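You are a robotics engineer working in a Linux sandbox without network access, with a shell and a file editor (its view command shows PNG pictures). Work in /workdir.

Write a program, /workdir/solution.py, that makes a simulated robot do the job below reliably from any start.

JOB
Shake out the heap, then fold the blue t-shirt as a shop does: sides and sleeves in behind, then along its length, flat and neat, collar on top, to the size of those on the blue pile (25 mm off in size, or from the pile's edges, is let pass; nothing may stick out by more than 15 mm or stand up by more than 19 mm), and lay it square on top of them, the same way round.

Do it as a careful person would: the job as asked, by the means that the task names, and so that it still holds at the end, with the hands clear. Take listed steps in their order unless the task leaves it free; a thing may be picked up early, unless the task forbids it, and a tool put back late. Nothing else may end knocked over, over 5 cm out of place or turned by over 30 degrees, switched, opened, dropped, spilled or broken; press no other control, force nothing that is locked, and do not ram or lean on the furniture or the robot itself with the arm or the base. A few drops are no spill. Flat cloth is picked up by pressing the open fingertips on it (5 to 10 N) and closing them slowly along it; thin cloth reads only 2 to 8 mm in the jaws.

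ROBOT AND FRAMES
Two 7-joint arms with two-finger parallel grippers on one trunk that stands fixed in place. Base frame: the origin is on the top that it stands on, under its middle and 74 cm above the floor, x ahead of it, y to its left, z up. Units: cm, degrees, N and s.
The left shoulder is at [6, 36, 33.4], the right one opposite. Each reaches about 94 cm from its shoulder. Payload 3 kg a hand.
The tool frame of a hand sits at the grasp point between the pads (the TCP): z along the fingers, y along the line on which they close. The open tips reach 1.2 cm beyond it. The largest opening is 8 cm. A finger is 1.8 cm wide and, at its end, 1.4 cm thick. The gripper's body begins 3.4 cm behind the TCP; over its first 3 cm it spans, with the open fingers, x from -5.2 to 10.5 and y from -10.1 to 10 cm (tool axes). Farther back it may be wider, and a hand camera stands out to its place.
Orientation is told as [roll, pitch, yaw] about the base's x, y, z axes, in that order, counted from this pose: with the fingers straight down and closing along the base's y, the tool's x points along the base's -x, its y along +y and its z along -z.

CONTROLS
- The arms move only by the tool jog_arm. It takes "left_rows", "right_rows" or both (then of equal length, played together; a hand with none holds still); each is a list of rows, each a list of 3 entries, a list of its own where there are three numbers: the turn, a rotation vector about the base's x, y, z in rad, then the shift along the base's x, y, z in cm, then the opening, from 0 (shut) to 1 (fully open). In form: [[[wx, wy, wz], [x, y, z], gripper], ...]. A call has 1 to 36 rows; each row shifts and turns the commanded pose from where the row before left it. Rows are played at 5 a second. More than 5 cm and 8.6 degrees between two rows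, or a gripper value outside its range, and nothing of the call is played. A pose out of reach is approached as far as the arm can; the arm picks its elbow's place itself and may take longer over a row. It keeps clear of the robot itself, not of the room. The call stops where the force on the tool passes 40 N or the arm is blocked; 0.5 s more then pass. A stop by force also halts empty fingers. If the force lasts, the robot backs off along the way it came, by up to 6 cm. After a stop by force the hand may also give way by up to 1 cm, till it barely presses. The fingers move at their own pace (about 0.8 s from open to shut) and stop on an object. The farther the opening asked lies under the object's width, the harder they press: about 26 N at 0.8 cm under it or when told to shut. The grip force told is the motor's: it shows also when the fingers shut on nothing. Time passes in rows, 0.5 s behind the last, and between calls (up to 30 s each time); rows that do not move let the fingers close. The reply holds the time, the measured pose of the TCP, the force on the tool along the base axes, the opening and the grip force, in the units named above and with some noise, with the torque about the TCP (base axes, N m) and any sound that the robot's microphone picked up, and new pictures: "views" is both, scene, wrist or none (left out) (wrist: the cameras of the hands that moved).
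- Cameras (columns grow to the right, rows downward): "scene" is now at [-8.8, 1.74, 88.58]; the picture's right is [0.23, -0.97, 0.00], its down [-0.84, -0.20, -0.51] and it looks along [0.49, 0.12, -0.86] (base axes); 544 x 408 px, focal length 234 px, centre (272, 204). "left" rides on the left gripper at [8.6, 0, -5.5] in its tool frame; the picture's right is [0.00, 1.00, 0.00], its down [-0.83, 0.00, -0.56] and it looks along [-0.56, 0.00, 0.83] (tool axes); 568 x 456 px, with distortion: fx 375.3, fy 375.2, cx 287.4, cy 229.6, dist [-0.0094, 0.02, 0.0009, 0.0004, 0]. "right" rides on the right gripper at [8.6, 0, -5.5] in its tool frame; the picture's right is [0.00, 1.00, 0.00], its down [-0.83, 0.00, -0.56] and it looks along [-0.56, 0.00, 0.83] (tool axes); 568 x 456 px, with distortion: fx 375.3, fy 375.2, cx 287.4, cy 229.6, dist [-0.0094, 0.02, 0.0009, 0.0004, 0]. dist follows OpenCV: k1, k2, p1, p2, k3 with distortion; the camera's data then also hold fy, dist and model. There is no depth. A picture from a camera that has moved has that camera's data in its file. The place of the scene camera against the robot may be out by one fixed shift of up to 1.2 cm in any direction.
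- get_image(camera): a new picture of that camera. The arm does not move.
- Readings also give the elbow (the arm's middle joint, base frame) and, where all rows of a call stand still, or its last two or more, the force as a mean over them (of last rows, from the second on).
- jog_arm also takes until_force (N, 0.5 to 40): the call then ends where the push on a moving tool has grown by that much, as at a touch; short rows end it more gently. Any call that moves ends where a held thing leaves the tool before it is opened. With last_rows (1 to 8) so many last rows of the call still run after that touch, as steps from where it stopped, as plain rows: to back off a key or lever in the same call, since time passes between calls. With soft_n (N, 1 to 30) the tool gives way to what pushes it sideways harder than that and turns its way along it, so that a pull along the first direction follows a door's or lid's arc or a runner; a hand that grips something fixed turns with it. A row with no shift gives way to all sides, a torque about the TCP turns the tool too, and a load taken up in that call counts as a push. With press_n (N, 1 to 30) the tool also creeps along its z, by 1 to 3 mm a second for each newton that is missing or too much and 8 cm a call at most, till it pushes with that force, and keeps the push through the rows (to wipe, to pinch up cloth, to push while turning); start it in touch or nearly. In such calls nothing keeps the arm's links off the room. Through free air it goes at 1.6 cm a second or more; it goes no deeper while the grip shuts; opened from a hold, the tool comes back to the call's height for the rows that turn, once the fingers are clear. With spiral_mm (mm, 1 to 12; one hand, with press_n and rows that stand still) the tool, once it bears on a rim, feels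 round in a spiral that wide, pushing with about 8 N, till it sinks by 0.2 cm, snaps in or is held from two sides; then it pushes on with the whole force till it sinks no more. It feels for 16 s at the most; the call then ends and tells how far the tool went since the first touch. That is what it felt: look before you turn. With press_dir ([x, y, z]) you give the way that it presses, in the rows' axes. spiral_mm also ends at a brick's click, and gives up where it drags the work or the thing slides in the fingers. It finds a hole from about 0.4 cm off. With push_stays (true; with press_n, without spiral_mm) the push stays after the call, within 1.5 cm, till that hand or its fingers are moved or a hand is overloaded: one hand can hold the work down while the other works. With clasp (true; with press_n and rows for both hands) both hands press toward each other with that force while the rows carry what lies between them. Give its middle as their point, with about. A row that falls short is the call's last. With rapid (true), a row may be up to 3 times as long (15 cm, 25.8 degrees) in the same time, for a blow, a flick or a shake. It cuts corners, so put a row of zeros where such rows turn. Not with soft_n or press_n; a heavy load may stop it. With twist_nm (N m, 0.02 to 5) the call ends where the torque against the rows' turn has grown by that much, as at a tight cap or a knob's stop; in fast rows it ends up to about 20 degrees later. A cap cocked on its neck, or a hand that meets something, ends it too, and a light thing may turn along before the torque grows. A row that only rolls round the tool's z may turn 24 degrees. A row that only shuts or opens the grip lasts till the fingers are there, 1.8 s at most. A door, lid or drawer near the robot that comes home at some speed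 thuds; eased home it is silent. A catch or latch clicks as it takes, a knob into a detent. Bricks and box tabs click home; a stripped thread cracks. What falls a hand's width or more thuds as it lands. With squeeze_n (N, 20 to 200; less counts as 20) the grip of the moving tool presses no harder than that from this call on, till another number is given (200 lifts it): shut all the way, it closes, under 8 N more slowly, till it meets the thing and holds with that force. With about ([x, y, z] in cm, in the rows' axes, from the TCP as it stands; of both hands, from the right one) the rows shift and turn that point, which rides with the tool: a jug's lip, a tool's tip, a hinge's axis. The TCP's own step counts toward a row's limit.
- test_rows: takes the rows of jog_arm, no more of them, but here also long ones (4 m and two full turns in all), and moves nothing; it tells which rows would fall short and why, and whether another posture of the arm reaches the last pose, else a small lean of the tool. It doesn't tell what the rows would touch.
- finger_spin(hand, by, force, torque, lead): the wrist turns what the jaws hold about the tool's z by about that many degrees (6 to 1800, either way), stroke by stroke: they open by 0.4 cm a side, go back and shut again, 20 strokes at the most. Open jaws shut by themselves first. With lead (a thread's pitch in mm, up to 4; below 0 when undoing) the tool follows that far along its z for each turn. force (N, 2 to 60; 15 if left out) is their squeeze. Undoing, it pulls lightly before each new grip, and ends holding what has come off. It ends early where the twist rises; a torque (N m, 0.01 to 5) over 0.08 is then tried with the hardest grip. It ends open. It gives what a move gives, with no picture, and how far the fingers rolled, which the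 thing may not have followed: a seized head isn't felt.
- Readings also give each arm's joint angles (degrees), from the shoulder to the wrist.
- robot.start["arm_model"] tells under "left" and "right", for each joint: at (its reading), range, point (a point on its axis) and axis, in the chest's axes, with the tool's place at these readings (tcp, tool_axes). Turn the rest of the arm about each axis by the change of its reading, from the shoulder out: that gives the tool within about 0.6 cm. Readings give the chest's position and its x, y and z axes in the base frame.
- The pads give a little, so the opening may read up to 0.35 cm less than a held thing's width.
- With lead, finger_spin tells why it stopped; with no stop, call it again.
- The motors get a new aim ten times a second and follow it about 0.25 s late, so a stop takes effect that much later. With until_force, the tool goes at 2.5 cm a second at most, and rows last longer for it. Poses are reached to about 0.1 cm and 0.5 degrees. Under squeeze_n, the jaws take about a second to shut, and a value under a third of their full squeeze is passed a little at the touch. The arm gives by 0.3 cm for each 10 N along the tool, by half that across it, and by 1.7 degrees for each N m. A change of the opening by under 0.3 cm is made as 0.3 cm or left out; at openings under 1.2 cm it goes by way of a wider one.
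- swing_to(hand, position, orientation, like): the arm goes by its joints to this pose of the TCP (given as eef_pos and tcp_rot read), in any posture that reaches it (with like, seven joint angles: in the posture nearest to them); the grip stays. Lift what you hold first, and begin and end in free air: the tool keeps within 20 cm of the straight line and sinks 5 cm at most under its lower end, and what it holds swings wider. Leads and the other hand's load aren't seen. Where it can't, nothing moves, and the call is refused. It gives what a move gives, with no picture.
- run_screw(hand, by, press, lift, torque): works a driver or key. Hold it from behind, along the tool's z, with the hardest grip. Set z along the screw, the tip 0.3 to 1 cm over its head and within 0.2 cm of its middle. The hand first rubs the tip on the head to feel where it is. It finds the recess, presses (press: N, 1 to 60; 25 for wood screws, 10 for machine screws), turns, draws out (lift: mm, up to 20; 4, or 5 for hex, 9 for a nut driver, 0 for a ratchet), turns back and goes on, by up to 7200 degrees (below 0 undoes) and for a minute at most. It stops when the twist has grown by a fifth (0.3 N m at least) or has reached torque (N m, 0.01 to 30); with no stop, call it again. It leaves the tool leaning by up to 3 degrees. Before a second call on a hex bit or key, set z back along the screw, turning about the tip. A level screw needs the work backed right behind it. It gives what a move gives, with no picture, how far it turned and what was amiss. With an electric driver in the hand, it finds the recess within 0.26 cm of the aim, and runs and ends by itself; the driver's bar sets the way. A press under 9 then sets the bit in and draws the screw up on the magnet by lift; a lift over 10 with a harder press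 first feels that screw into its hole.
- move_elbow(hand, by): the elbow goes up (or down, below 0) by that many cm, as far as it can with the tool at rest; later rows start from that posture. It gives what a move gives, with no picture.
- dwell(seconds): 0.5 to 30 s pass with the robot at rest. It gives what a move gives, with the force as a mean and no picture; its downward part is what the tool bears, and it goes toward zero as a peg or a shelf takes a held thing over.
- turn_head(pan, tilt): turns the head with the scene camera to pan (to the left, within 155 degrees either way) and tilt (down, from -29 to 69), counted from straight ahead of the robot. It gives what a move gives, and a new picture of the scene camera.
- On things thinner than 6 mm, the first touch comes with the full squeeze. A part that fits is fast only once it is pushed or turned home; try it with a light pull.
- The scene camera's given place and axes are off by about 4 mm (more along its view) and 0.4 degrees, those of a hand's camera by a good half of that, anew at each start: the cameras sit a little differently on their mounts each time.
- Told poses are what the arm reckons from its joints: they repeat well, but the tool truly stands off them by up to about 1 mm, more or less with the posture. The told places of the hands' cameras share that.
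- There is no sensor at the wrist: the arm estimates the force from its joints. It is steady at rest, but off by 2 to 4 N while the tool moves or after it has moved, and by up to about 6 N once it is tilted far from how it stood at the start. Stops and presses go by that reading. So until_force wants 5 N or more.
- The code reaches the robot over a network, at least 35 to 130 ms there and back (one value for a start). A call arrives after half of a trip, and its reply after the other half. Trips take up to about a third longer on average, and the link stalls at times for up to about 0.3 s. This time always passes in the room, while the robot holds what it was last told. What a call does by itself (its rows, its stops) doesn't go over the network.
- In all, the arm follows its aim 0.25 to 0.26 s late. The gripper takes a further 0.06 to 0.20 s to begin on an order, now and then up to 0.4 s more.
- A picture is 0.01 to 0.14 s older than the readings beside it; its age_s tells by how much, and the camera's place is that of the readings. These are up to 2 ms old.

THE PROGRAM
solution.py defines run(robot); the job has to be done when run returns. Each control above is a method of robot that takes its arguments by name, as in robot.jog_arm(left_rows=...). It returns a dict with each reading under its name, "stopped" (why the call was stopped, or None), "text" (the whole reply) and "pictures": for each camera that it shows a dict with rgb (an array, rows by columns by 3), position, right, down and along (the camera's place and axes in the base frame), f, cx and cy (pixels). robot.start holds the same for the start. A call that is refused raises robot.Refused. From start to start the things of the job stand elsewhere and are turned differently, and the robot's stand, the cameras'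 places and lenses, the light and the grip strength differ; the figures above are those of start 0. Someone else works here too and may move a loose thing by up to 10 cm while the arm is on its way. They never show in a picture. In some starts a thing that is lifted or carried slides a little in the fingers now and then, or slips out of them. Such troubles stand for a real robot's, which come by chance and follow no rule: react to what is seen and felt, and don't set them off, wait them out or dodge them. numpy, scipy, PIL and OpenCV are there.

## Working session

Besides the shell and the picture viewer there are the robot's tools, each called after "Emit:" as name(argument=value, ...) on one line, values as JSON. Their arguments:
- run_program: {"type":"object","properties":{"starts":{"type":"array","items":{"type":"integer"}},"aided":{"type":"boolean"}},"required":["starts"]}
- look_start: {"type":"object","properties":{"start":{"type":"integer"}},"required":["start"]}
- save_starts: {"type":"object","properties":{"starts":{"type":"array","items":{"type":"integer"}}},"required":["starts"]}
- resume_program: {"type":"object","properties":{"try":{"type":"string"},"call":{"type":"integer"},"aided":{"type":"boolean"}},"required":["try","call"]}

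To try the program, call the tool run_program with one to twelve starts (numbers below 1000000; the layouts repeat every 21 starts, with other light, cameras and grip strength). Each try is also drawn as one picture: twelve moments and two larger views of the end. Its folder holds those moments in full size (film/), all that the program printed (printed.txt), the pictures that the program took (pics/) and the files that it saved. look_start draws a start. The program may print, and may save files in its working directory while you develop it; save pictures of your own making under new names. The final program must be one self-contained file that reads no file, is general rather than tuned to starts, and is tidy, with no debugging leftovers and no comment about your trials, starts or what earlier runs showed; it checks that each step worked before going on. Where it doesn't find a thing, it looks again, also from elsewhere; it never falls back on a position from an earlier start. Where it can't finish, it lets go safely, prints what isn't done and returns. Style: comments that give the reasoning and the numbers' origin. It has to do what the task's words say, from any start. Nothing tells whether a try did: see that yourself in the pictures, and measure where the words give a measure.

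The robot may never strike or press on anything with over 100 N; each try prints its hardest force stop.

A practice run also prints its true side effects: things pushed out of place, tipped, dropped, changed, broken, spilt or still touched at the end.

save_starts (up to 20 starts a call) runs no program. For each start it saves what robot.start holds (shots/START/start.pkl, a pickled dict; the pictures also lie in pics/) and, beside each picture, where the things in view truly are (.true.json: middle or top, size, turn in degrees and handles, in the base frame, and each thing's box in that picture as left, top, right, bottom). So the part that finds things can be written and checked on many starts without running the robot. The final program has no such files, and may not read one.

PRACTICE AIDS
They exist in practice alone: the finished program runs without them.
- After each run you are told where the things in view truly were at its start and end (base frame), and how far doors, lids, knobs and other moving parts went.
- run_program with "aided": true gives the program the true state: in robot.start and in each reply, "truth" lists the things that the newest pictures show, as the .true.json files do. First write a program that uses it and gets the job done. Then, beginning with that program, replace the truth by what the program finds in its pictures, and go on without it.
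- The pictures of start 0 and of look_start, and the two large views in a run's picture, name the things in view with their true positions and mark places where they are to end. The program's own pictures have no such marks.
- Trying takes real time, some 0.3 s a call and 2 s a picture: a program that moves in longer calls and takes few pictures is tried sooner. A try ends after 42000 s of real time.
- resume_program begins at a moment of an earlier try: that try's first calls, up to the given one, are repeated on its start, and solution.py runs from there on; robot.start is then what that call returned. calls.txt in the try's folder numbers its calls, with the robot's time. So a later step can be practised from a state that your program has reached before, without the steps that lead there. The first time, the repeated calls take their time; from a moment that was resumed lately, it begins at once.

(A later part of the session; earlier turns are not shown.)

Emit:
run_program(starts=[0,1,2,3,4,5,6,7,8,9,10,11], aided=true)

```text
start 0: the program ran to its end; ended at 413 s after 175 calls; force stops 2, the hardest at 56 N; side effects: none; picture: runs/017_start0/film.png
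truly, at the start (base frame, cm): blue t-shirt middle [43.8, 10.8, 4.4], its own corners (two of the hem, then the upper outer ends) [[42.9, 20.2, 0.4], [45.6, 9.8, 0.2], [31.2, 18.9, 1.2], [49.7, 17.7, 0.1]], the middle of its top edge [40.6, -0.1, 0.5], 12% lying open
truly, at the end (base frame, cm): blue t-shirt middle [42.6, 18.3, 3.4], its own corners (two of the hem, then the upper outer ends) [[37.9, -9.7, 2.2], [51.2, 5.4, 0.5], [43.7, 27.5, 6.2], [36.4, 27.5, 0.6]], the middle of its top edge [37.2, 26.6, 8.0], 18% lying open
inch  [('right', array([32.5, 19.6,  1.5]), 0.38, 6.2)]
 71 t=170 hold_up ('side', np.False_, np.float64(46.0)) ({'left': (2, 0.9), 'right': (3, 13.6)}, np.float64(0.0), array([42, 45, 46, 49, 49, 50, 51, 52, 54, 56]), 'span 30.8')
 76 t=182 pinch  [('left', array([27. ,  8.2,  1.2]), 0.49, 0.3)]
 79 t=191 hold_up ('other', np.False_, np.float64(36.5)) ({'left': (1, 2.7), 'right': (3, 14.0)}, np.float64(8.5), array([ 6, 17, 26, 32, 35, 32, 29, 26, 19, 17]), 'span 54.7')
 86 t=206 pinch  [('right', array([ 40.1, -14.6,   1.4]), 0.61, 5.7)]
 91 t=217 hold_up ('sleeve left', np.False_, np.float64(39.5)) ({'left': (1, 2.6), 'right': (3, 1.8)}, np.float64(7.0), array([ 8, 19, 39, 39, 38, 38, 36, 27, 19,  3]), 'span 66.0')
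 97 t=230 pinch  [('right', array([ 23.9, -10. ,   1.7]), 0.52, -0.1)]
100 t=237 hold_up ('other', np.False_, np.float64(33.5)) ({'left': (1, 3.2), 'right': (0, 17.5)}, np.float64(2.5), array([ 2,  6,  8, 10, 12, 15, 19, 22, 29, 31]), 'span 54.6')
107 t=255 pinch  [('left', array([43.4, -4.1,  1.3]), 0.32, 2.7)]
110 t=262 hold_up ('other', np.False_, np.float64(42.0)) ({'left': (1, 0.2), 'right': (2, 26.9)}, np.float64(8.5), array([ 9, 27, 40, 40, 40, 40, 39, 36, 34, 41]), 'span 54.6')
117 t=281 pinch  [('right', array([ 44.8, -24.5,   1.5]), 0.64, 8.1)]
122 t=291 hold_up ('diagonal', np.True_, np.float64(46.0)) ({'left': (1, 0.2), 'right': (3, 12.8)}, np.float64(8.5), array([ 6, 16, 25, 33, 42, 44, 41, 34, 27, 15]), 'span 65.9')
127 t=306 pinch  [('right', array([22.9, -0.2,  1.5]), 0.41, 7.0)]
130 t=314 hold_up ('side', np.False_, np.float64(45.25)) ({'left': (1, 0.2), 'right': (2, 1.9)}, np.float64(2.5), array([43, 45, 45, 46, 49, 50, 53, 66, 57, 56]), 'span 54.6')
135 t=325 pinch  [('left', array([25.6, 28.1,  1.6]), 0.32, 2.4)]
140 t=335 hold_up ('sleeves', np.False_, np.float64(45.0)) ({'left': (0, 2.4), 'right': (2, 2.1)}, np.float64(11.5), array([ 4, 15, 47, 46, 46, 44, 41, 35, 28, 17]), 'span 66.0')
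Setting the shirt down: a hand did not get where it was sent
154 t=365 pinch  [('right', array([50.1, 31.8,  2.1]), 0.75, 8.6)]
160 t=380 pinch  [('left', array([45.9,  1.4,  1.6]), 0.84, 8.5)]
163 t=387 hold_up ('other', np.False_, np.float64(30.5)) ({'left': (2, 4.3), 'right': (0, 3.3)}, np.float64(9.5), array([ 7, 12, 22, 30, 28, 25, 21, 18, 14,  7]), 'span 54.6')
170 t=402 pinch  [('right', array([41.3, -8.4,  1.3]), 0.41, -0.6)]
Attempt 2 failed: the shirt could not be shaken out
Not done: the shirt is not folded and laid on the pile

start 1: the program ran to its end; ended at 356 s after 142 calls; force stops 0; side effects: none; picture: runs/017_start1/film.png
truly, at the start (base frame, cm): blue t-shirt middle [39.2, 9.2, 4.4], its own corners (two of the hem, then the upper outer ends) [[40.1, -0.2, 0.4], [37.4, 10.2, 0.2], [51.8, 1.1, 1.2], [33.3, 2.3, 0.1]], the middle of its top edge [42.4, 20.1, 0.5], 12% lying open
truly, at the end (base frame, cm): blue t-shirt middle [42.1, -10.7, 0.8], its own corners (two of the hem, then the upper outer ends) [[44.3, -28.5, 0.6], [36.6, -26.7, 0.2], [42.6, 18.7, 0.9], [39.8, -16.3, 0.1]], the middle of its top edge [36.3, 15.1, 0.2], 42% lying open
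, 1.9), 'right': (0, 3.4)}, np.float64(0.5), array([39, 45, 51, 55, 58, 58, 49, 49, 45, 36]), 'span 54.6')
 31 t=81 pinch  [('right', array([24.6, 10. ,  1.4]), 0.48, 3.2)]
 34 t=90 hold_up ('other', np.True_, np.float64(54.0)) ({'left': (3, 2.0), 'right': (2, 2.8)}, np.float64(6.0), array([ 4, 10, 37, 48, 50, 52, 52, 53, 53, 52]), 'span 54.7')
 42 t=108 pinch  [('left', array([45.6,  3.9,  1.3]), 0.36, 1.0)]
 47 t=118 hold_up ('sleeves', np.False_, np.float64(44.0)) ({'left': (0, 2.0), 'right': (2, 2.7)}, np.float64(10.5), array([ 6, 43, 44, 44, 44, 43, 41, 36, 33, 23]), 'span 66.1')
Setting the shirt down: a hand did not get where it was sent
 61 t=150 pinch  [('right', array([ 46.1, -35.5,   2. ]), 0.82, 14.1)]
 67 t=166 pinch  [('left', array([41.5, -0.2,  1.4]), 0.46, 2.4)]
 72 t=177 hold_up ('diagonal', np.False_, np.float64(50.5)) ({'left': (0, 2.0), 'right': (2, 1.3)}, np.float64(9.5), array([ 7, 17, 38, 50, 49, 48, 45, 41, 36, 32]), 'span 66.0')
 78 t=191 pinch  [('right', array([25.1, 12.6,  1.4]), 0.38, 4.9)]
 81 t=201 hold_up ('side', np.True_, np.float64(46.5)) ({'left': (0, 2.1), 'right': (3, 1.7)}, np.float64(1.5), array([47, 46, 46, 46, 45, 46, 62, 70, 53, 53]), 'span 54.5')
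 84 t=212 fold_line {'left': array([44.5, 23. ]), 'right': array([ 39.3, -34.5])} 
 88 t=222 pinch  [('left', array([44.7, 21.4,  1.5]), 0.78, 12.3), ('right', array([ 39.4, -32.8,   1.6]), 0.25, 8.5)]
FLAW the shirt is not as wide as the pile
Attempt 1 failed: a hand did not get where it was sent
105 t=262 pinch  [('right', array([31. , 24.9,  1.8]), 0.46, 6.8)]
111 t=280 pinch  [('left', array([50.9, -0.3,  1.2]), 0.42, 1.3)]
116 t=291 hold_up ('sleeves', np.False_, np.float64(49.25)) ({'left': (3, 1.0), 'right': (1, 5.2)}, np.float64(3.5), array([11, 30, 38, 44, 48, 51, 53, 54, 32, 21]), 'span 66.0')
121 t=304 pinch  [('left', array([ 22.3, -21.2,   1.4]), 0.63, 6.7)]
124 t=314 hold_up ('side', np.True_, np.float64(39.75)) ({'left': (2, 1.9), 'right': (1, 6.2)}, np.float64(0.5), array([24, 31, 48, 50, 48, 57, 62, 59, 42, 20]), 'span 54.3')
127 t=325 fold_line {'left': array([44.3, 18.8]), 'right': array([ 41., -33.])} 
131 t=332 pinch  [('left', array([44.3, 17.1,  1.5]), 0.34, 7.9), ('right', array([ 41.2, -31.4,   1.7]), 0.57, 6.3)]
FLAW the shirt does not lie at its full length
FLAW the print is not in the middle
Attempt 2 failed: a hand did not get where it was sent
Not done: the shirt does not lie at its full length; the shirt is not folded and laid on the pile

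start 2: the program ran to its end; ended at 331 s after 139 calls; force stops 0; side effects: none; picture: runs/017_start2/film.png
truly, at the start (base frame, cm): blue t-shirt middle [43.8, 10.8, 4.4], its own corners (two of the hem, then the upper outer ends) [[42.9, 20.2, 0.4], [45.6, 9.8, 0.2], [31.2, 18.9, 1.2], [49.7, 17.7, 0.1]], the middle of its top edge [40.6, -0.1, 0.5], 12% lying open
truly, at the end (base frame, cm): blue t-shirt middle [44.3, -20.0, 2.3], its own corners (two of the hem, then the upper outer ends) [[51.5, -40.5, 1.4], [45.0, -31.5, 4.8], [37.1, -16.6, 0.1], [50.3, -2.1, 0.1]], the middle of its top edge [37.4, 6.6, 0.8], 28% lying open
pinch  [('right', array([20.2, 11.6,  1.4]), 0.46, 5.8)]
 27 t=68 hold_up ('side', np.True_, np.float64(38.5)) ({'left': (0, 2.1), 'right': (3, 1.5)}, np.float64(2.5), array([36, 37, 40, 41, 45, 47, 58, 63, 50, 52]), 'span 54.6')
FLAW the side was not laid flat
Attempt 1 failed: the side was not laid flat
 42 t=99 pinch  [('right', array([29.3, 22.9,  1.8]), 0.4, 9.4)]
 48 t=117 pinch  [('left', array([52.6, -2.4,  1.2]), 0.55, 0.1)]
 51 t=125 hold_up ('other', np.False_, np.float64(58.5)) ({'left': (3, 2.0), 'right': (1, 12.8)}, np.float64(5.5), array([ 5, 27, 32, 39, 44, 48, 51, 54, 57, 32]), 'span 54.7')
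 58 t=141 pinch  [('right', array([ 48.5, -11.4,   1.6]), 0.43, 9.1)]
 61 t=149 hold_up ('other', np.False_, np.float64(49.5)) ({'left': (3, 2.1), 'right': (1, 7.2)}, np.float64(8.5), array([ 3, 20, 27, 33, 36, 40, 43, 44, 46, 25]), 'span 54.5')
 68 t=164 pinch  [('left', array([45.2, -0.4,  1.5]), 0.4, 7.4)]
 71 t=172 hold_up ('other', np.False_, np.float64(38.5)) ({'left': (3, 21.3), 'right': (1, 7.5)}, np.float64(9.0), array([18, 20, 26, 30, 35, 36, 29, 23, 18, 10]), 'span 54.6')
 78 t=187 pinch  [('right', array([49. , -9.6,  1.3]), 0.33, -0.1)]
 81 t=195 hold_up ('other', np.False_, np.float64(46.5)) ({'left': (3, 22.1), 'right': (1, 4.6)}, np.float64(9.5), array([10, 21, 27, 34, 41, 45, 31, 35, 30, 10]), 'span 54.6')
 89 t=214 pinch  [('left', array([48.8,  3.5,  1.4]), 0.46, 3.2)]
 92 t=221 hold_up ('other', np.False_, np.float64(41.0)) ({'left': (3, 3.7), 'right': (1, 4.3)}, np.float64(9.0), array([10, 21, 32, 40, 34, 34, 38, 40, 40, 15]), 'span 54.6')
 99 t=238 pinch  [('right', array([ 47.6, -10.9,   1.4]), 0.43, 6.4)]
102 t=246 hold_up ('other', np.False_, np.float64(46.0)) ({'left': (3, 3.4), 'right': (1, 6.2)}, np.float64(10.0), array([11, 21, 32, 43, 38, 36, 40, 43, 46, 25]), 'span 54.8')
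109 t=261 pinch  [('left', array([45.3,  6.7,  1.4]), 0.45, 3.0)]
114 t=272 hold_up ('other', np.False_, np.float64(38.5)) ({'left': (3, 30.0), 'right': (1, 6.7)}, np.float64(6.5), array([21, 31, 31, 37, 29, 31, 34, 36, 26, 11]), 'span 66.0')
122 t=293 pinch  [('right', array([ 47.2, -18.2,   1.3]), 0.46, 0.1)]
127 t=304 hold_up ('other', np.False_, np.float64(37.0)) ({'left': (3, 30.4), 'right': (1, 4.0)}, np.float64(5.5), array([ 1, 30, 30, 37, 29, 29, 32, 35, 29, 12]), 'span 65.9')
134 t=320 pinch  [('left', array([39.5,  7.3,  1.4]), 0.43, 6.7)]
Attempt 2 failed: the shirt could not be shaken out
Not done: the shirt is not folded and laid on the pile

start 3: the program ran to its end; ended at 353 s after 137 calls; force stops 2, the hardest at 52 N; side effects: none; picture: runs/017_start3/film.png
truly, at the start (base frame, cm): blue t-shirt middle [43.8, 10.8, 4.4], its own corners (two of the hem, then the upper outer ends) [[42.9, 20.2, 0.4], [45.6, 9.8, 0.2], [31.2, 18.9, 1.2], [49.7, 17.7, 0.1]], the middle of its top edge [40.6, -0.1, 0.5], 12% lying open
truly, at the end (base frame, cm): blue t-shirt middle [38.6, -11.1, 1.2], its own corners (two of the hem, then the upper outer ends) [[34.7, 18.7, 0.5], [34.4, 21.3, 0.2], [45.0, -15.0, 0.1], [37.2, -34.2, 0.1]], the middle of its top edge [33.5, -38.5, 0.4], 47% lying open
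[31.1, 16.3,  2. ]), 0.7, 13.2)]
 14 t=32 pinch  [('left', array([51.2,  1.3,  1.2]), 0.48, -1.3)]
 19 t=43 hold_up ('diagonal', np.False_, np.float64(49.0)) ({'left': (0, 1.5), 'right': (2, 2.1)}, np.float64(4.0), array([ 5, 15, 24, 49, 48, 47, 47, 45, 40, 35]), 'span 66.1')
 24 t=58 pinch  [('right', array([22.2, 11.5,  1.5]), 0.44, 7.2)]
 27 t=68 hold_up ('side', np.True_, np.float64(40.5)) ({'left': (0, 1.5), 'right': (3, 1.6)}, np.float64(3.0), array([39, 39, 41, 45, 48, 51, 65, 63, 54, 55]), 'span 54.6')
 31 t=80 fold_line {'left': array([45. , 19.2]), 'right': array([ 38.8, -35.5])} 
 35 t=88 pinch  [('left', array([45.2, 17.5,  1.7]), 0.26, 3.4), ('right', array([ 38.8, -33.9,   1.7]), 0.33, 7.1)]
Attempt 1 failed: a hand did not get where it was sent
 52 t=130 pinch  [('right', array([49.6, 24.8,  1.6]), 0.41, 6.1)]
 58 t=145 pinch  [('left', array([48.5,  0.4,  1.8]), 0.67, 10.2)]
 61 t=153 hold_up ('other', np.False_, np.float64(38.5)) ({'left': (2, 22.4), 'right': (0, 7.6)}, np.float64(10.0), array([28, 27, 31, 30, 28, 31, 34, 36, 38, 21]), 'span 54.5')
 68 t=170 pinch  [('right', array([43.2, -8.2,  1.5]), 0.63, 8.6)]
 73 t=182 hold_up ('diagonal', np.False_, np.float64(45.0)) ({'left': (3, 27.7), 'right': (0, 4.2)}, np.float64(2.0), array([15, 29, 27, 26, 30, 35, 40, 45, 27,  6]), 'span 66.1')
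Setting the shirt down: a hand did not get where it was sent
 89 t=218 pinch  [('right', array([50.6, 32.2,  3.8]), 0.44, 2.3)]
 96 t=236 pinch  [('left', array([44.8, -8.6,  1.5]), 0.63, 5.6)]
 99 t=245 hold_up ('other', np.False_, np.float64(41.5)) ({'left': (0, 1.0), 'right': (2, 19.5)}, np.float64(6.0), array([18, 20, 19, 18, 21, 33, 41, 39, 34, 28]), 'span 54.7')
106 t=264 pinch  [('right', array([ 44.5, -12.3,   1.5]), 0.52, 7.0)]
111 t=276 hold_up ('diagonal', np.False_, np.float64(42.5)) ({'left': (0, 1.0), 'right': (2, 4.5)}, np.float64(8.0), array([ 7, 15, 23, 42, 42, 39, 37, 35, 29, 21]), 'span 65.9')
116 t=291 pinch  [('right', array([23.6,  9.1,  1.5]), 0.67, 8.6)]
119 t=302 hold_up ('side', np.True_, np.float64(36.25)) ({'left': (0, 1.1), 'right': (3, 2.0)}, np.float64(0.5), array([15, 38, 34, 38, 39, 53, 56, 53, 48, 47]), 'span 54.1')
122 t=313 fold_line {'left': array([44., 15.]), 'right': array([ 40.3, -36.8])} 
126 t=323 pinch  [('left', array([44.1, 13.3,  1.5]), 0.26, 3.8), ('right', array([ 40.2, -35.1,   1.6]), 0.59, 5.1)]
Attempt 2 failed: a hand did not get where it was sent
Not done: the shirt is not folded and laid on the pile

start 4: the program ran to its end; ended at 418 s after 169 calls; force stops 0; side effects: none; picture: runs/017_start4/film.png
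truly, at the start (base frame, cm): blue t-shirt middle [43.8, 10.8, 4.4], its own corners (two of the hem, then the upper outer ends) [[42.9, 20.2, 0.4], [45.6, 9.8, 0.2], [31.2, 18.9, 1.2], [49.7, 17.7, 0.1]], the middle of its top edge [40.6, -0.1, 0.5], 12% lying open
truly, at the end (base frame, cm): blue t-shirt middle [41.0, 18.2, 2.3], its own corners (two of the hem, then the upper outer ends) [[42.5, -12.0, 1.2], [40.6, 5.4, 0.1], [32.0, 30.4, 1.9], [42.0, 22.6, 0.1]], the middle of its top edge [34.1, 26.7, 1.7], 22% lying open
43 pinch  [('left', array([42.9, -1. ,  1.5]), 0.52, 5.5)]
 63 t=154 hold_up ('sleeve left', np.False_, np.float64(28.0)) ({'left': (0, 4.6), 'right': (2, 26.8)}, np.float64(0.0), array([ 5, 27, 27, 26, 26, 26, 25, 24, 18,  8]), 'span 65.9')
 68 t=171 pinch  [('right', array([ 27.8, -21. ,   1.5]), 0.56, 1.5)]
 71 t=180 hold_up ('other', np.False_, np.float64(46.0)) ({'left': (0, 4.8), 'right': (2, 5.1)}, np.float64(6.0), array([ 9, 18, 24, 38, 45, 45, 45, 43, 40, 30]), 'span 54.6')
 78 t=196 pinch  [('left', array([46.8, -0.7,  1.4]), 0.44, -0.7)]
 81 t=205 hold_up ('other', np.True_, np.float64(24.5)) ({'left': (0, 2.8), 'right': (2, 5.2)}, np.float64(6.5), array([13, 16, 21, 24, 23, 21, 19, 18, 15,  3]), 'span 54.5')
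 88 t=221 pinch  [('right', array([51.8, -5.9,  1.4]), 0.58, 2.0)]
 91 t=229 hold_up ('other', np.True_, np.float64(36.5)) ({'left': (0, 2.8), 'right': (2, 1.2)}, np.float64(8.5), array([14, 17, 25, 31, 36, 33, 26, 17, 10,  1]), 'span 54.6')
 98 t=243 pinch  [('left', array([45.8,  9.3,  1.3]), 0.4, -0.8)]
103 t=253 hold_up ('sleeves', np.False_, np.float64(46.5)) ({'left': (0, 2.9), 'right': (2, 1.2)}, np.float64(11.5), array([ 5, 17, 49, 48, 46, 45, 41, 36, 27,  7]), 'span 65.9')
Setting the shirt down: a hand did not get where it was sent
118 t=284 pinch  [('right', array([48.2, 31.4,  2. ]), 0.46, 9.2)]
124 t=299 pinch  [('left', array([47.1,  4.8,  1.4]), 0.6, 3.6)]
129 t=311 hold_up ('sleeve left', np.True_, np.float64(40.0)) ({'left': (2, 1.4), 'right': (0, 3.6)}, np.float64(2.0), array([10, 22, 29, 34, 40, 31, 31, 29, 18,  8]), 'span 65.9')
135 t=328 pinch  [('right', array([23.9,  3. ,  1.3]), 0.4, 2.0)]
138 t=338 hold_up ('sleeve left', np.False_, np.float64(57.5)) ({'left': (2, 1.5), 'right': (3, 1.0)}, np.float64(0.0), array([ 7, 31, 57, 56, 54, 53, 52, 49, 48, 54]), 'span 54.3')
144 t=357 pinch  [('right', array([27.2, -3.4,  1.5]), 0.56, 6.0)]
147 t=365 hold_up ('other', np.False_, np.float64(34.0)) ({'left': (2, 1.5), 'right': (0, 17.8)}, np.float64(5.5), array([ 6, 12, 12, 22, 33, 32, 24, 22, 22, 24]), 'span 54.7')
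154 t=382 pinch  [('left', array([45.8, -3.6,  1.3]), 0.64, 1.8)]
157 t=390 hold_up ('other', np.False_, np.float64(44.5)) ({'left': (2, 12.4), 'right': (0, 18.1)}, np.float64(7.5), array([17, 24, 31, 39, 43, 37, 28, 25, 23, 25]), 'span 54.6')
164 t=406 pinch  [('right', array([51.3, -9.8,  1.3]), 0.4, 2.2)]
Attempt 2 failed: the shirt could not be shaken out
Not done: the shirt is not folded and laid on the pile

start 5: the program ran to its end; ended at 381 s after 159 calls; force stops 1, the hardest at 55 N; side effects: none; picture: runs/017_start5/film.png
truly, at the start (base frame, cm): blue t-shirt middle [43.8, 10.8, 4.4], its own corners (two of the hem, then the upper outer ends) [[42.9, 20.2, 0.4], [45.6, 9.8, 0.2], [31.2, 18.9, 1.2], [49.7, 17.7, 0.1]], the middle of its top edge [40.6, -0.1, 0.5], 12% lying open
truly, at the end (base frame, cm): blue t-shirt middle [44.4, -25.4, 3.4], its own corners (two of the hem, then the upper outer ends) [[41.0, -13.8, 0.4], [32.9, -29.4, 3.2], [43.4, -32.0, 0.4], [54.3, -21.5, 0.1]], the middle of its top edge [43.1, -23.7, 0.2], 18% lying open
s sent
 53 t=123 pinch  [('right', array([50.5, 23.9,  1.5]), 0.43, 3.0)]
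 59 t=138 pinch  [('left', array([45.1, -5.1,  1.9]), 1.02, 11.7)]
 62 t=146 hold_up ('other', np.False_, np.float64(28.0)) ({'left': (2, 3.3), 'right': (0, 7.7)}, np.float64(3.5), array([17, 17, 17, 18, 24, 27, 24, 19, 13,  8]), 'span 54.7')
 69 t=164 pinch  [('right', array([48.1,  5.7,  1.6]), 0.71, 7.2)]
 72 t=173 hold_up ('other', np.False_, np.float64(21.0)) ({'left': (2, 3.4), 'right': (0, 1.4)}, np.float64(2.0), array([20, 21, 21, 20, 19, 19, 17, 14, 10,  6]), 'span 54.7')
 79 t=187 pinch  [('left', array([41. , -6.6,  2. ]), 0.81, 14.3)]
 82 t=195 hold_up ('other', np.True_, np.float64(33.0)) ({'left': (2, 3.7), 'right': (0, 1.6)}, np.float64(6.5), array([20, 25, 29, 30, 32, 29, 23, 20, 16,  9]), 'span 54.5')
 89 t=213 pinch  [('right', array([43.3, -9.3,  1.4]), 0.47, 3.8)]
 94 t=224 hold_up ('sleeve left', np.True_, np.float64(33.5)) ({'left': (2, 3.6), 'right': (0, 1.5)}, np.float64(7.0), array([21, 26, 30, 32, 33, 29, 30, 23, 13,  3]), 'span 66.0')
100 t=240 pinch  [('right', array([24.9, -9.4,  1.6]), 0.43, 4.5)]
103 t=248 hold_up ('other', np.False_, np.float64(32.5)) ({'left': (2, 3.5), 'right': (1, 7.3)}, np.float64(1.5), array([ 7, 12, 15, 16, 18, 19, 25, 30, 32, 29]), 'span 54.5')
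110 t=263 pinch  [('left', array([45.2,  5.6,  1.5]), 0.5, 7.6)]
113 t=271 hold_up ('other', np.False_, np.float64(53.5)) ({'left': (3, 12.7), 'right': (1, 8.0)}, np.float64(9.5), array([16, 30, 39, 44, 48, 52, 43, 36, 30,  9]), 'span 54.5')
120 t=286 pinch  [('right', array([ 52.2, -10.3,   1.5]), 0.37, 5.5)]
125 t=297 hold_up ('sleeve left', np.False_, np.float64(45.5)) ({'left': (3, 13.1), 'right': (1, 1.1)}, np.float64(5.0), array([12, 25, 34, 40, 43, 45, 34, 27, 17,  6]), 'span 66.0')
130 t=309 pinch  [('right', array([26.7, -1.8,  1.4]), 0.37, 3.1)]
133 t=317 hold_up ('other', np.True_, np.float64(56.0)) ({'left': (3, 13.1), 'right': (2, 0.8)}, np.float64(0.0), array([19, 27, 44, 54, 55, 55, 56, 56, 54,  2]), 'span 54.6')
141 t=337 pinch  [('left', array([43.5,  7.1,  1.3]), 0.65, 2.1)]
146 t=347 hold_up ('sleeve left', np.False_, np.float64(33.0)) ({'left': (0, 2.4), 'right': (2, 0.8)}, np.float64(11.0), array([10, 19, 26, 32, 28, 23, 21, 15, 10,  3]), 'span 66.0')
151 t=362 pinch  [('right', array([26.7,  6.4,  1.5]), 0.62, 5.8)]
Taking hold again: the left hand has no cloth
Attempt 2 failed: the shirt could not be shaken out
Not done: the shirt is not folded and laid on the pile

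start 6: the program ran to its end; ended at 675 s after 299 calls; force stops 0; side effects: none; picture: runs/017_start6/film.png
truly, at the start (base frame, cm): blue t-shirt middle [39.2, 9.2, 4.4], its own corners (two of the hem, then the upper outer ends) [[40.1, -0.2, 0.4], [37.4, 10.2, 0.2], [51.8, 1.1, 1.2], [33.3, 2.3, 0.1]], the middle of its top edge [42.4, 20.1, 0.5], 12% lying open
truly, at the end (base frame, cm): blue t-shirt middle [44.3, 6.3, 1.6], its own corners (two of the hem, then the upper outer ends) [[50.0, -36.8, 0.2], [26.5, -8.9, 0.2], [49.2, 34.4, 0.6], [39.6, 15.3, 0.1]], the middle of its top edge [39.4, 30.5, 0.7], 33% lying open
 the shirt could not be shaken out
155 t=354 pinch  [('right', array([ 53.2, -37.1,   1.9]), 0.53, 11.7)]
161 t=372 pinch  [('left', array([48.2,  4.1,  1.4]), 0.65, 2.5)]
166 t=383 hold_up ('sleeve left', np.True_, np.float64(37.0)) ({'left': (1, 0.4), 'right': (3, 1.9)}, np.float64(8.0), array([ 5, 32, 26, 34, 34, 29, 24, 18, 12, 10]), 'span 65.9')
171 t=398 pinch  [('right', array([26.3,  7.2,  1.4]), 0.53, 6.9)]
Taking hold again: the right hand has no cloth
179 t=419 pinch  [('right', array([ 40.1, -15.5,   1.2]), 0.46, 0.1)]
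184 t=429 hold_up ('diagonal', np.False_, np.float64(48.5)) ({'left': (1, 0.5), 'right': (3, 2.1)}, np.float64(8.0), array([ 5, 16, 25, 48, 45, 45, 42, 39, 28, 18]), 'span 65.9')
189 t=442 pinch  [('right', array([19.9, 12.1,  1.4]), 0.38, 7.2)]
192 t=452 hold_up ('other', np.False_, np.float64(69.5)) ({'left': (1, 0.4), 'right': (2, 2.3)}, np.float64(3.0), array([ 2, 31, 32, 40, 44, 47, 63, 62, 49, 49]), 'span 54.4')
199 t=468 pinch  [('left', array([46.5,  9.6,  1.4]), 0.46, 2.6)]
204 t=479 hold_up ('sleeves', np.False_, np.float64(46.75)) ({'left': (0, 2.2), 'right': (2, 2.4)}, np.float64(11.5), array([ 6, 17, 46, 48, 47, 45, 43, 41, 31, 23]), 'span 66.0')
Setting the shirt down: a hand did not get where it was sent
219 t=509 pinch  [('right', array([47.7, 30.6,  1.8]), 0.46, 1.1)]
225 t=524 pinch  [('left', array([43.5,  6.6,  1.6]), 0.72, 10.3)]
230 t=535 hold_up ('diagonal', np.False_, np.float64(36.0)) ({'left': (2, 1.6), 'right': (0, 0.5)}, np.float64(7.0), array([10, 11, 13, 18, 25, 31, 36, 29, 21, 11]), 'span 66.0')
Setting the shirt down: a hand did not get where it was sent
246 t=565 pinch  [('right', array([ 49.3, -36.7,   1.7]), 0.49, 10.3)]
252 t=582 pinch  [('left', array([48.4,  7.8,  1.5]), 0.76, 6.0)]
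257 t=593 hold_up ('diagonal', np.False_, np.float64(38.5)) ({'left': (2, 3.6), 'right': (0, 1.7)}, np.float64(7.0), array([14, 14, 16, 20, 27, 33, 37, 29, 21, 11]), 'span 65.9')
Setting the shirt down: a hand did not get where it was sent
273 t=625 pinch  [('right', array([ 49.9, -36.5,   1.6]), 0.42, 6.5)]
279 t=640 pinch  [('left', array([44.9,  9.4,  1.4]), 0.53, 4.4)]
284 t=651 hold_up ('diagonal', np.False_, np.float64(36.5)) ({'left': (2, 4.5), 'right': (0, 0.5)}, np.float64(8.5), array([19, 20, 21, 21, 27, 33, 33, 25, 16,  7]), 'span 65.9')
Setting the shirt down: a hand did not get where it was sent
Attempt 2 failed: the shirt could not be shaken out
Not done: the shirt is not folded and laid on the pile

start 7: the program ran to its end; ended at 414 s after 173 calls; force stops 0; side effects: none; picture: runs/017_start7/film.png
truly, at the start (base frame, cm): blue t-shirt middle [43.8, 10.8, 4.4], its own corners (two of the hem, then the upper outer ends) [[42.9, 20.2, 0.4], [45.6, 9.8, 0.2], [31.2, 18.9, 1.2], [49.7, 17.7, 0.1]], the middle of its top edge [40.6, -0.1, 0.5], 12% lying open
truly, at the end (base frame, cm): blue t-shirt middle [43.2, 3.6, 1.2], its own corners (two of the hem, then the upper outer ends) [[48.8, -39.2, 0.2], [34.4, -5.8, 0.2], [52.0, 32.1, 5.7], [23.9, -4.1, 1.1]], the middle of its top edge [38.4, 27.3, 0.2], 40% lying open
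')
 58 t=136 pinch  [('right', array([23.1,  8. ,  1.5]), 0.5, 9.5)]
 61 t=146 hold_up ('side', np.False_, np.float64(39.25)) ({'left': (1, 1.8), 'right': (2, 1.9)}, np.float64(1.0), array([36, 38, 40, 41, 44, 46, 63, 49, 49, 49]), 'span 54.3')
 66 t=156 pinch  [('left', array([29.7, 28.3,  1.6]), 0.3, 1.6)]
 71 t=166 hold_up ('sleeves', np.False_, np.float64(46.5)) ({'left': (0, 1.6), 'right': (2, 2.0)}, np.float64(9.0), array([ 6, 18, 47, 47, 47, 46, 44, 40, 32, 24]), 'span 65.8')
Setting the shirt down: a hand did not get where it was sent
 86 t=197 pinch  [('right', array([50.3, 31. ,  1.9]), 0.4, 4.5)]
 93 t=214 pinch  [('left', array([41.7,  7.1,  1.3]), 0.42, 0.5)]
 98 t=224 hold_up ('sleeve left', np.False_, np.float64(41.0)) ({'left': (2, 3.0), 'right': (0, 1.3)}, np.float64(8.5), array([10, 24, 29, 35, 39, 40, 29, 16, 11,  6]), 'span 66.0')
103 t=237 pinch  [('right', array([23.8, -3.5,  1.5]), 0.47, 3.8)]
106 t=246 hold_up ('other', np.False_, np.float64(53.5)) ({'left': (2, 2.7), 'right': (3, 1.1)}, np.float64(3.0), array([10, 30, 53, 53, 53, 53, 53, 53, 51, 50]), 'span 54.5')
113 t=266 pinch  [('left', array([52.5,  5. ,  1.6]), 0.38, 6.4)]
118 t=276 hold_up ('other', np.True_, np.float64(49.0)) ({'left': (1, 0.6), 'right': (3, 1.1)}, np.float64(8.5), array([ 8, 20, 49, 48, 46, 44, 41, 33, 29,  3]), 'span 66.0')
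125 t=294 pinch  [('right', array([ 50.5, -22. ,   1.7]), 0.75, 12.5)]
130 t=305 hold_up ('other', np.True_, np.float64(48.0)) ({'left': (1, 0.6), 'right': (3, 1.9)}, np.float64(5.0), array([ 9, 23, 34, 41, 42, 47, 42, 36, 25,  8]), 'span 66.0')
137 t=321 pinch  [('left', array([41.3,  4.9,  1.3]), 0.3, 0.9)]
142 t=333 hold_up ('diagonal', np.True_, np.float64(43.0)) ({'left': (1, 1.2), 'right': (3, 1.9)}, np.float64(7.5), array([ 9, 22, 31, 38, 39, 42, 38, 33, 24,  9]), 'span 66.0')
147 t=346 pinch  [('right', array([25.8,  8.4,  1.5]), 0.33, 7.0)]
150 t=357 hold_up ('other', np.True_, np.float64(65.0)) ({'left': (1, 1.2), 'right': (0, 1.6)}, np.float64(0.0), array([ 0, 52, 54, 56, 57, 58, 59, 62, 63, 61]), 'span 51.2')
158 t=379 pinch  [('left', array([43.9, 11.6,  1.4]), 0.45, 3.7)]
163 t=390 hold_up ('sleeve left', np.True_, np.float64(42.0)) ({'left': (2, 0.9), 'right': (0, 1.7)}, np.float64(12.5), array([13, 27, 32, 37, 39, 42, 25, 19, 12,  5]), 'span 66.0')
168 t=402 pinch  [('right', array([23. , -5. ,  1.5]), 0.53, 8.4)]
Attempt 2 failed: the shirt could not be shaken out
Not done: the shirt is not folded and laid on the pile

start 8: the program ran to its end; ended at 431 s after 169 calls; force stops 1, the hardest at 56 N; side effects: none; picture: runs/017_start8/film.png
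truly, at the start (base frame, cm): blue t-shirt middle [43.8, 10.8, 4.4], its own corners (two of the hem, then the upper outer ends) [[42.9, 20.2, 0.4], [45.6, 9.8, 0.2], [31.2, 18.9, 1.2], [49.7, 17.7, 0.1]], the middle of its top edge [40.6, -0.1, 0.5], 12% lying open
truly, at the end (base frame, cm): blue t-shirt middle [38.4, 21.5, 2.9], its own corners (two of the hem, then the upper outer ends) [[37.8, 24.9, 0.2], [45.9, 15.7, 0.2], [38.6, 30.5, 0.1], [34.0, 31.5, 0.2]], the middle of its top edge [29.6, 33.7, 0.5], 19% lying open
65, 5.8)]
 71 t=185 hold_up ('other', np.False_, np.float64(33.0)) ({'left': (0, 2.1), 'right': (3, 1.2)}, np.float64(0.0), array([ 3,  4,  6,  7,  9, 13, 17, 22, 27, 32]), 'span 54.3')
 78 t=201 pinch  [('left', array([ 41.3, -22.8,   1.3]), 0.38, 3.7)]
 81 t=211 hold_up ('other', np.False_, np.float64(35.0)) ({'left': (0, 2.0), 'right': (3, 1.2)}, np.float64(0.5), array([ 0,  2,  5,  8, 11, 15, 18, 22, 28, 34]), 'span 54.6')
 88 t=226 pinch  [('right', array([ 44.7, -17.2,   1.3]), 0.44, 0.2)]
 93 t=236 hold_up ('diagonal', np.True_, np.float64(34.0)) ({'left': (0, 2.0), 'right': (2, 2.2)}, np.float64(8.0), array([ 4, 12, 21, 30, 31, 34, 30, 26, 18, 10]), 'span 65.9')
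 98 t=249 pinch  [('right', array([26.8,  9.9,  1.4]), 0.46, 6.2)]
101 t=260 hold_up ('side', np.False_, np.float64(51.0)) ({'left': (0, 1.7), 'right': (1, 3.1)}, np.float64(0.0), array([ 1, 16, 51, 51, 57, 62, 65, 69, 67, 59]), 'span 42.5')
106 t=274 pinch  [('left', array([31.9, 18.3,  1.4]), 0.57, 4.7)]
111 t=286 hold_up ('other', np.False_, np.float64(52.5)) ({'left': (3, 1.3), 'right': (1, 3.1)}, np.float64(5.0), array([ 7, 29, 34, 39, 45, 49, 50, 52, 25, 16]), 'span 65.8')
118 t=300 pinch  [('right', array([ 55.2, -19.6,   1.2]), 0.48, 1.2)]
123 t=311 hold_up ('other', np.False_, np.float64(46.5)) ({'left': (3, 1.1), 'right': (1, 3.4)}, np.float64(8.0), array([ 8, 24, 31, 38, 40, 44, 45, 46, 46,  7]), 'span 65.9')
130 t=330 pinch  [('left', array([48.2,  2.6,  1.5]), 0.63, 9.3)]
135 t=341 hold_up ('sleeve left', np.False_, np.float64(41.0)) ({'left': (3, 6.9), 'right': (1, 3.1)}, np.float64(3.5), array([14, 22, 28, 33, 36, 38, 40, 34, 14,  3]), 'span 66.0')
140 t=357 pinch  [('right', array([ 23.8, -11.9,   1.4]), 0.4, 2.0)]
143 t=365 hold_up ('sleeve left', np.True_, np.float64(56.5)) ({'left': (3, 7.1), 'right': (2, 1.5)}, np.float64(8.0), array([13, 33, 56, 56, 56, 56, 55, 54, 52, 53]), 'span 54.7')
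148 t=380 pinch  [('right', array([21.9,  2.2,  1.5]), 0.8, 6.2)]
151 t=389 hold_up ('other', np.False_, np.float64(49.0)) ({'left': (3, 6.7), 'right': (0, 20.1)}, np.float64(3.0), array([ 9, 11, 19, 28, 37, 45, 45, 31, 28, 23]), 'span 54.5')
160 t=409 pinch  [('left', array([45.9, -5.7,  1.5]), 0.44, 8.2)]
163 t=417 hold_up ('other', np.False_, np.float64(34.5)) ({'left': (3, 6.0), 'right': (0, 20.3)}, np.float64(6.0), array([10, 27, 33, 33, 26, 26, 25, 24, 23, 25]), 'span 54.6')
Attempt 2 failed: the shirt could not be shaken out
Not done: the shirt is not folded and laid on the pile

start 9: the program ran to its end; ended at 673 s after 267 calls; force stops 0; side effects: none; picture: runs/017_start9/film.png
truly, at the start (base frame, cm): blue t-shirt middle [39.2, 9.2, 4.4], its own corners (two of the hem, then the upper outer ends) [[40.1, -0.2, 0.4], [37.4, 10.2, 0.2], [51.8, 1.1, 1.2], [33.3, 2.3, 0.1]], the middle of its top edge [42.4, 20.1, 0.5], 12% lying open
truly, at the end (base frame, cm): blue t-shirt middle [43.4, 1.4, 1.1], its own corners (two of the hem, then the upper outer ends) [[48.7, 42.8, 0.2], [39.6, 9.4, 0.1], [45.9, -30.6, 0.1], [20.6, 11.2, 0.2]], the middle of its top edge [34.4, -20.6, 0.2], 46% lying open
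  [('right', array([27.9, 11.2,  1.5]), 0.36, 3.7)]
157 t=398 hold_up ('other', np.False_, np.float64(57.0)) ({'left': (2, 13.3), 'right': (3, 10.3)}, np.float64(0.0), array([ 3,  6, 23, 46, 49, 51, 52, 55, 56, 57]), 'span 41.8')
164 t=417 pinch  [('left', array([46.3,  5.8,  1.4]), 0.34, -1.6)]
169 t=427 hold_up ('sleeve left', np.False_, np.float64(40.5)) ({'left': (1, 1.3), 'right': (3, 10.9)}, np.float64(8.5), array([ 5, 16, 27, 36, 40, 37, 32, 26, 15, 14]), 'span 65.9')
174 t=439 pinch  [('right', array([27.4, -8.6,  1.6]), 0.55, 9.2)]
177 t=448 hold_up ('other', np.False_, np.float64(43.0)) ({'left': (1, 1.4), 'right': (2, 7.9)}, np.float64(2.5), array([ 1,  4,  8, 12, 16, 19, 24, 28, 42, 41]), 'span 54.7')
184 t=468 pinch  [('left', array([51.2, -1.6,  1.5]), 0.63, 5.0)]
189 t=479 hold_up ('diagonal', np.False_, np.float64(36.5)) ({'left': (0, 1.0), 'right': (2, 7.8)}, np.float64(8.5), array([ 4, 18, 29, 35, 31, 30, 29, 27, 21, 18]), 'span 66.0')
195 t=493 pinch  [('right', array([24.6, 12. ,  1.6]), 0.61, 13.3)]
198 t=504 hold_up ('other', np.True_, np.float64(50.5)) ({'left': (0, 1.1), 'right': (1, 0.6)}, np.float64(0.0), array([ 2,  3,  8, 13, 19, 25, 31, 36, 29, 47]), 'span 43.9')
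206 t=521 pinch  [('left', array([ 53.4, -22.2,   1.5]), 0.53, 2.5)]
209 t=531 hold_up ('other', np.False_, np.float64(43.5)) ({'left': (2, 1.3), 'right': (1, 0.6)}, np.float64(0.0), array([ 5, 10, 13, 16, 18, 22, 29, 36, 41, 43]), 'span 54.1')
216 t=548 pinch  [('right', array([ 51.5, -15.2,   1.3]), 0.36, 2.2)]
221 t=559 hold_up ('sleeve left', np.True_, np.float64(47.0)) ({'left': (2, 1.3), 'right': (0, 2.1)}, np.float64(8.5), array([24, 30, 38, 42, 45, 46, 47, 24, 15,  5]), 'span 66.0')
226 t=572 pinch  [('right', array([22. , -7.6,  1.5]), 0.42, 6.0)]
231 t=584 hold_up ('sleeves', np.False_, np.float64(49.5)) ({'left': (2, 1.3), 'right': (3, 1.1)}, np.float64(0.0), array([ 9, 47, 47, 49, 49, 49, 49, 50,  8,  4]), 'span 65.8')
Setting the shirt down: a hand did not get where it was sent
246 t=619 pinch  [('right', array([51.9, 19.7,  1.7]), 0.46, 5.7)]
252 t=636 pinch  [('left', array([38.3,  1.5,  1.3]), 0.46, -1.2)]
257 t=648 hold_up ('diagonal', np.False_, np.float64(47.5)) ({'left': (0, 2.0), 'right': (2, 2.6)}, np.float64(10.0), array([ 4, 16, 36, 47, 46, 45, 43, 40, 32, 24]), 'span 66.0')
262 t=662 pinch  [('right', array([21.4, 12.1,  1.5]), 0.5, 6.0)]
Attempt 2 failed: the shirt could not be shaken out
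Not done: the shirt is not folded and laid on the pile

start 10: the program ran to its end; ended at 406 s after 162 calls; force stops 0; side effects: none; picture: runs/017_start10/film.png
truly, at the start (base frame, cm): blue t-shirt middle [43.8, 10.8, 4.4], its own corners (two of the hem, then the upper outer ends) [[42.9, 20.2, 0.4], [45.6, 9.8, 0.2], [31.2, 18.9, 1.2], [49.7, 17.7, 0.1]], the middle of its top edge [40.6, -0.1, 0.5], 12% lying open
truly, at the end (base frame, cm): blue t-shirt middle [43.3, -26.8, 3.5], its own corners (two of the hem, then the upper outer ends) [[53.0, -29.4, 0.2], [42.5, -38.7, 0.2], [37.1, -36.3, 1.4], [46.3, -9.4, 0.5]], the middle of its top edge [35.6, -31.0, 1.7], 17% lying open
3 t=159 hold_up ('other', np.True_, np.float64(42.0)) ({'left': (2, 17.1), 'right': (0, 2.3)}, np.float64(9.5), array([24, 25, 29, 35, 40, 39, 36, 37, 38, 21]), 'span 54.5')
 70 t=175 pinch  [('left', array([47.1, 10. ,  1.5]), 0.44, 5.3)]
 75 t=186 hold_up ('sleeve left', np.True_, np.float64(44.0)) ({'left': (2, 4.5), 'right': (0, 2.3)}, np.float64(7.5), array([16, 27, 32, 37, 41, 44, 34, 22, 12,  2]), 'span 65.8')
 81 t=204 pinch  [('right', array([21.8, -4.1,  1.4]), 0.61, 6.2)]
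 86 t=215 hold_up ('sleeve left', np.False_, np.float64(57.0)) ({'left': (2, 5.3), 'right': (3, 1.3)}, np.float64(5.5), array([13, 28, 53, 54, 52, 52, 52, 52, 53, 54]), 'span 54.6')
 91 t=227 pinch  [('right', array([ 26.9, -11.1,   1.6]), 0.44, 7.6)]
 96 t=239 hold_up ('diagonal', np.True_, np.float64(38.0)) ({'left': (2, 6.2), 'right': (0, 11.7)}, np.float64(2.5), array([ 7, 12, 13, 24, 32, 34, 23, 27, 17, 13]), 'span 65.9')
102 t=253 pinch  [('right', array([28. ,  7.7,  1.6]), 0.8, 10.8)]
105 t=264 hold_up ('other', np.False_, np.float64(45.5)) ({'left': (2, 7.4), 'right': (3, 9.7)}, np.float64(0.0), array([ 6,  7,  4, 30, 35, 39, 42, 44, 45, 45]), 'span 48.6')
113 t=282 pinch  [('left', array([41.3, -4.4,  1.3]), 0.36, 1.3)]
118 t=292 hold_up ('diagonal', np.False_, np.float64(37.0)) ({'left': (1, 2.0), 'right': (3, 9.4)}, np.float64(0.5), array([ 2, 10, 17, 24, 37, 36, 32, 23,  9,  6]), 'span 65.8')
123 t=306 pinch  [('right', array([26.9,  5.2,  1.9]), 0.7, 16.7)]
126 t=316 hold_up ('other', np.False_, np.float64(54.5)) ({'left': (1, 1.9), 'right': (0, 3.0)}, np.float64(0.0), array([ 1,  1,  3,  7, 11, 16, 23, 31, 50, 53]), 'span 46.1')
133 t=332 pinch  [('left', array([ 48.6, -16.8,   1.5]), 0.51, 5.3)]
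136 t=341 hold_up ('other', np.False_, np.float64(39.5)) ({'left': (3, 1.1), 'right': (0, 2.4)}, np.float64(0.5), array([ 4,  9, 13, 16, 17, 20, 24, 26, 29, 35]), 'span 54.5')
143 t=360 pinch  [('right', array([ 41.5, -11.6,   1.3]), 0.74, 1.4)]
148 t=371 hold_up ('sleeve left', np.False_, np.float64(45.5)) ({'left': (3, 1.1), 'right': (1, 2.1)}, np.float64(4.5), array([21, 29, 37, 41, 44, 45, 45, 24, 15,  4]), 'span 66.0')
153 t=384 pinch  [('right', array([ 22.8, -11.6,   1.5]), 0.36, 1.6)]
156 t=392 hold_up ('other', np.False_, np.float64(52.5)) ({'left': (3, 1.1), 'right': (2, 3.0)}, np.float64(8.5), array([ 8, 12, 39, 52, 52, 52, 51, 47, 47, 49]), 'span 54.7')
Attempt 2 failed: the shirt could not be shaken out
Not done: the shirt is not folded and laid on the pile

start 11: the program ran to its end; ended at 438 s after 175 calls; force stops 1, the hardest at 53 N; side effects: none; picture: runs/017_start11/film.png
truly, at the start (base frame, cm): blue t-shirt middle [43.8, 10.8, 4.4], its own corners (two of the hem, then the upper outer ends) [[42.9, 20.2, 0.4], [45.6, 9.8, 0.2], [31.2, 18.9, 1.2], [49.7, 17.7, 0.1]], the middle of its top edge [40.6, -0.1, 0.5], 12% lying open
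truly, at the end (base frame, cm): blue t-shirt middle [43.1, 33.0, 3.7], its own corners (two of the hem, then the upper outer ends) [[48.6, 33.0, 7.9], [48.9, 33.9, 8.6], [51.8, 43.1, 4.1], [54.0, 40.0, 1.6]], the middle of its top edge [49.3, 30.6, 0.2], 15% lying open
74 t=180 hold_up ('other', np.False_, np.float64(49.5)) ({'left': (3, 1.2), 'right': (1, 1.4)}, np.float64(11.0), array([ 6, 27, 34, 40, 43, 46, 48, 49, 21,  8]), 'span 66.0')
 81 t=198 pinch  [('left', array([46.7, 16.2,  1.2]), 0.46, -0.6)]
 86 t=209 hold_up ('sleeve left', np.False_, np.float64(50.5)) ({'left': (3, 0.2), 'right': (1, 1.4)}, np.float64(12.0), array([ 6, 24, 33, 40, 44, 47, 49, 50, 20,  7]), 'span 66.1')
 91 t=225 pinch  [('right', array([ 22.5, -13.9,   1.6]), 0.41, 0.5)]
 96 t=236 hold_up ('sleeves', np.True_, np.float64(50.5)) ({'left': (3, 0.2), 'right': (2, 1.3)}, np.float64(9.0), array([ 3, 11, 50, 49, 50, 50, 51, 51, 52,  9]), 'span 66.0')
101 t=249 pinch  [('left', array([31.1, 22. ,  1.5]), 0.43, -1.0)]
106 t=260 hold_up ('sleeve left', np.False_, np.float64(43.0)) ({'left': (0, 1.3), 'right': (2, 1.2)}, np.float64(12.5), array([ 6, 19, 43, 42, 41, 39, 35, 29, 20,  5]), 'span 66.1')
111 t=276 pinch  [('right', array([ 28.1, -12.8,   1.6]), 0.46, 3.1)]
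114 t=284 hold_up ('other', np.False_, np.float64(46.0)) ({'left': (0, 1.3), 'right': (1, 21.5)}, np.float64(8.0), array([ 2,  8, 12, 15, 18, 21, 24, 28, 30, 40]), 'span 54.7')
121 t=300 pinch  [('left', array([46.9,  1.7,  1.5]), 0.52, 4.9)]
126 t=313 hold_up ('diagonal', np.False_, np.float64(35.5)) ({'left': (1, 1.5), 'right': (3, 29.9)}, np.float64(4.0), array([12, 14, 15, 16, 19, 32, 33, 29, 23, 14]), 'span 66.1')
132 t=330 pinch  [('right', array([23.7, -6.3,  1.5]), 0.52, 8.7)]
135 t=338 hold_up ('other', np.False_, np.float64(43.5)) ({'left': (1, 1.4), 'right': (2, 1.7)}, np.float64(2.5), array([ 3,  9, 18, 36, 42, 42, 43, 42, 41, 31]), 'span 54.5')
143 t=359 pinch  [('left', array([45.2,  2.8,  1.4]), 0.49, 2.3)]
148 t=370 hold_up ('sleeve left', np.False_, np.float64(36.5)) ({'left': (0, 2.1), 'right': (2, 1.8)}, np.float64(4.0), array([ 5, 36, 35, 36, 35, 34, 30, 25, 19, 12]), 'span 65.9')
154 t=388 pinch  [('right', array([24.1, -5.8,  1.5]), 0.41, 7.1)]
157 t=398 hold_up ('other', np.True_, np.float64(46.0)) ({'left': (0, 2.1), 'right': (3, 29.3)}, np.float64(0.0), array([23, 39, 39, 38, 36, 35, 34, 33, 39, 43]), 'span 54.6')
164 t=413 pinch  [('left', array([47.5, -0.7,  1.4]), 0.32, 3.1)]
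169 t=424 hold_up ('other', np.False_, np.float64(43.0)) ({'left': (1, 1.4), 'right': (3, 28.9)}, np.float64(6.5), array([10, 32, 43, 42, 40, 37, 34, 30, 29, 13]), 'span 66.1')
Attempt 2 failed: the shirt could not be shaken out
Not done: the shirt is not folded and laid on the pile
```

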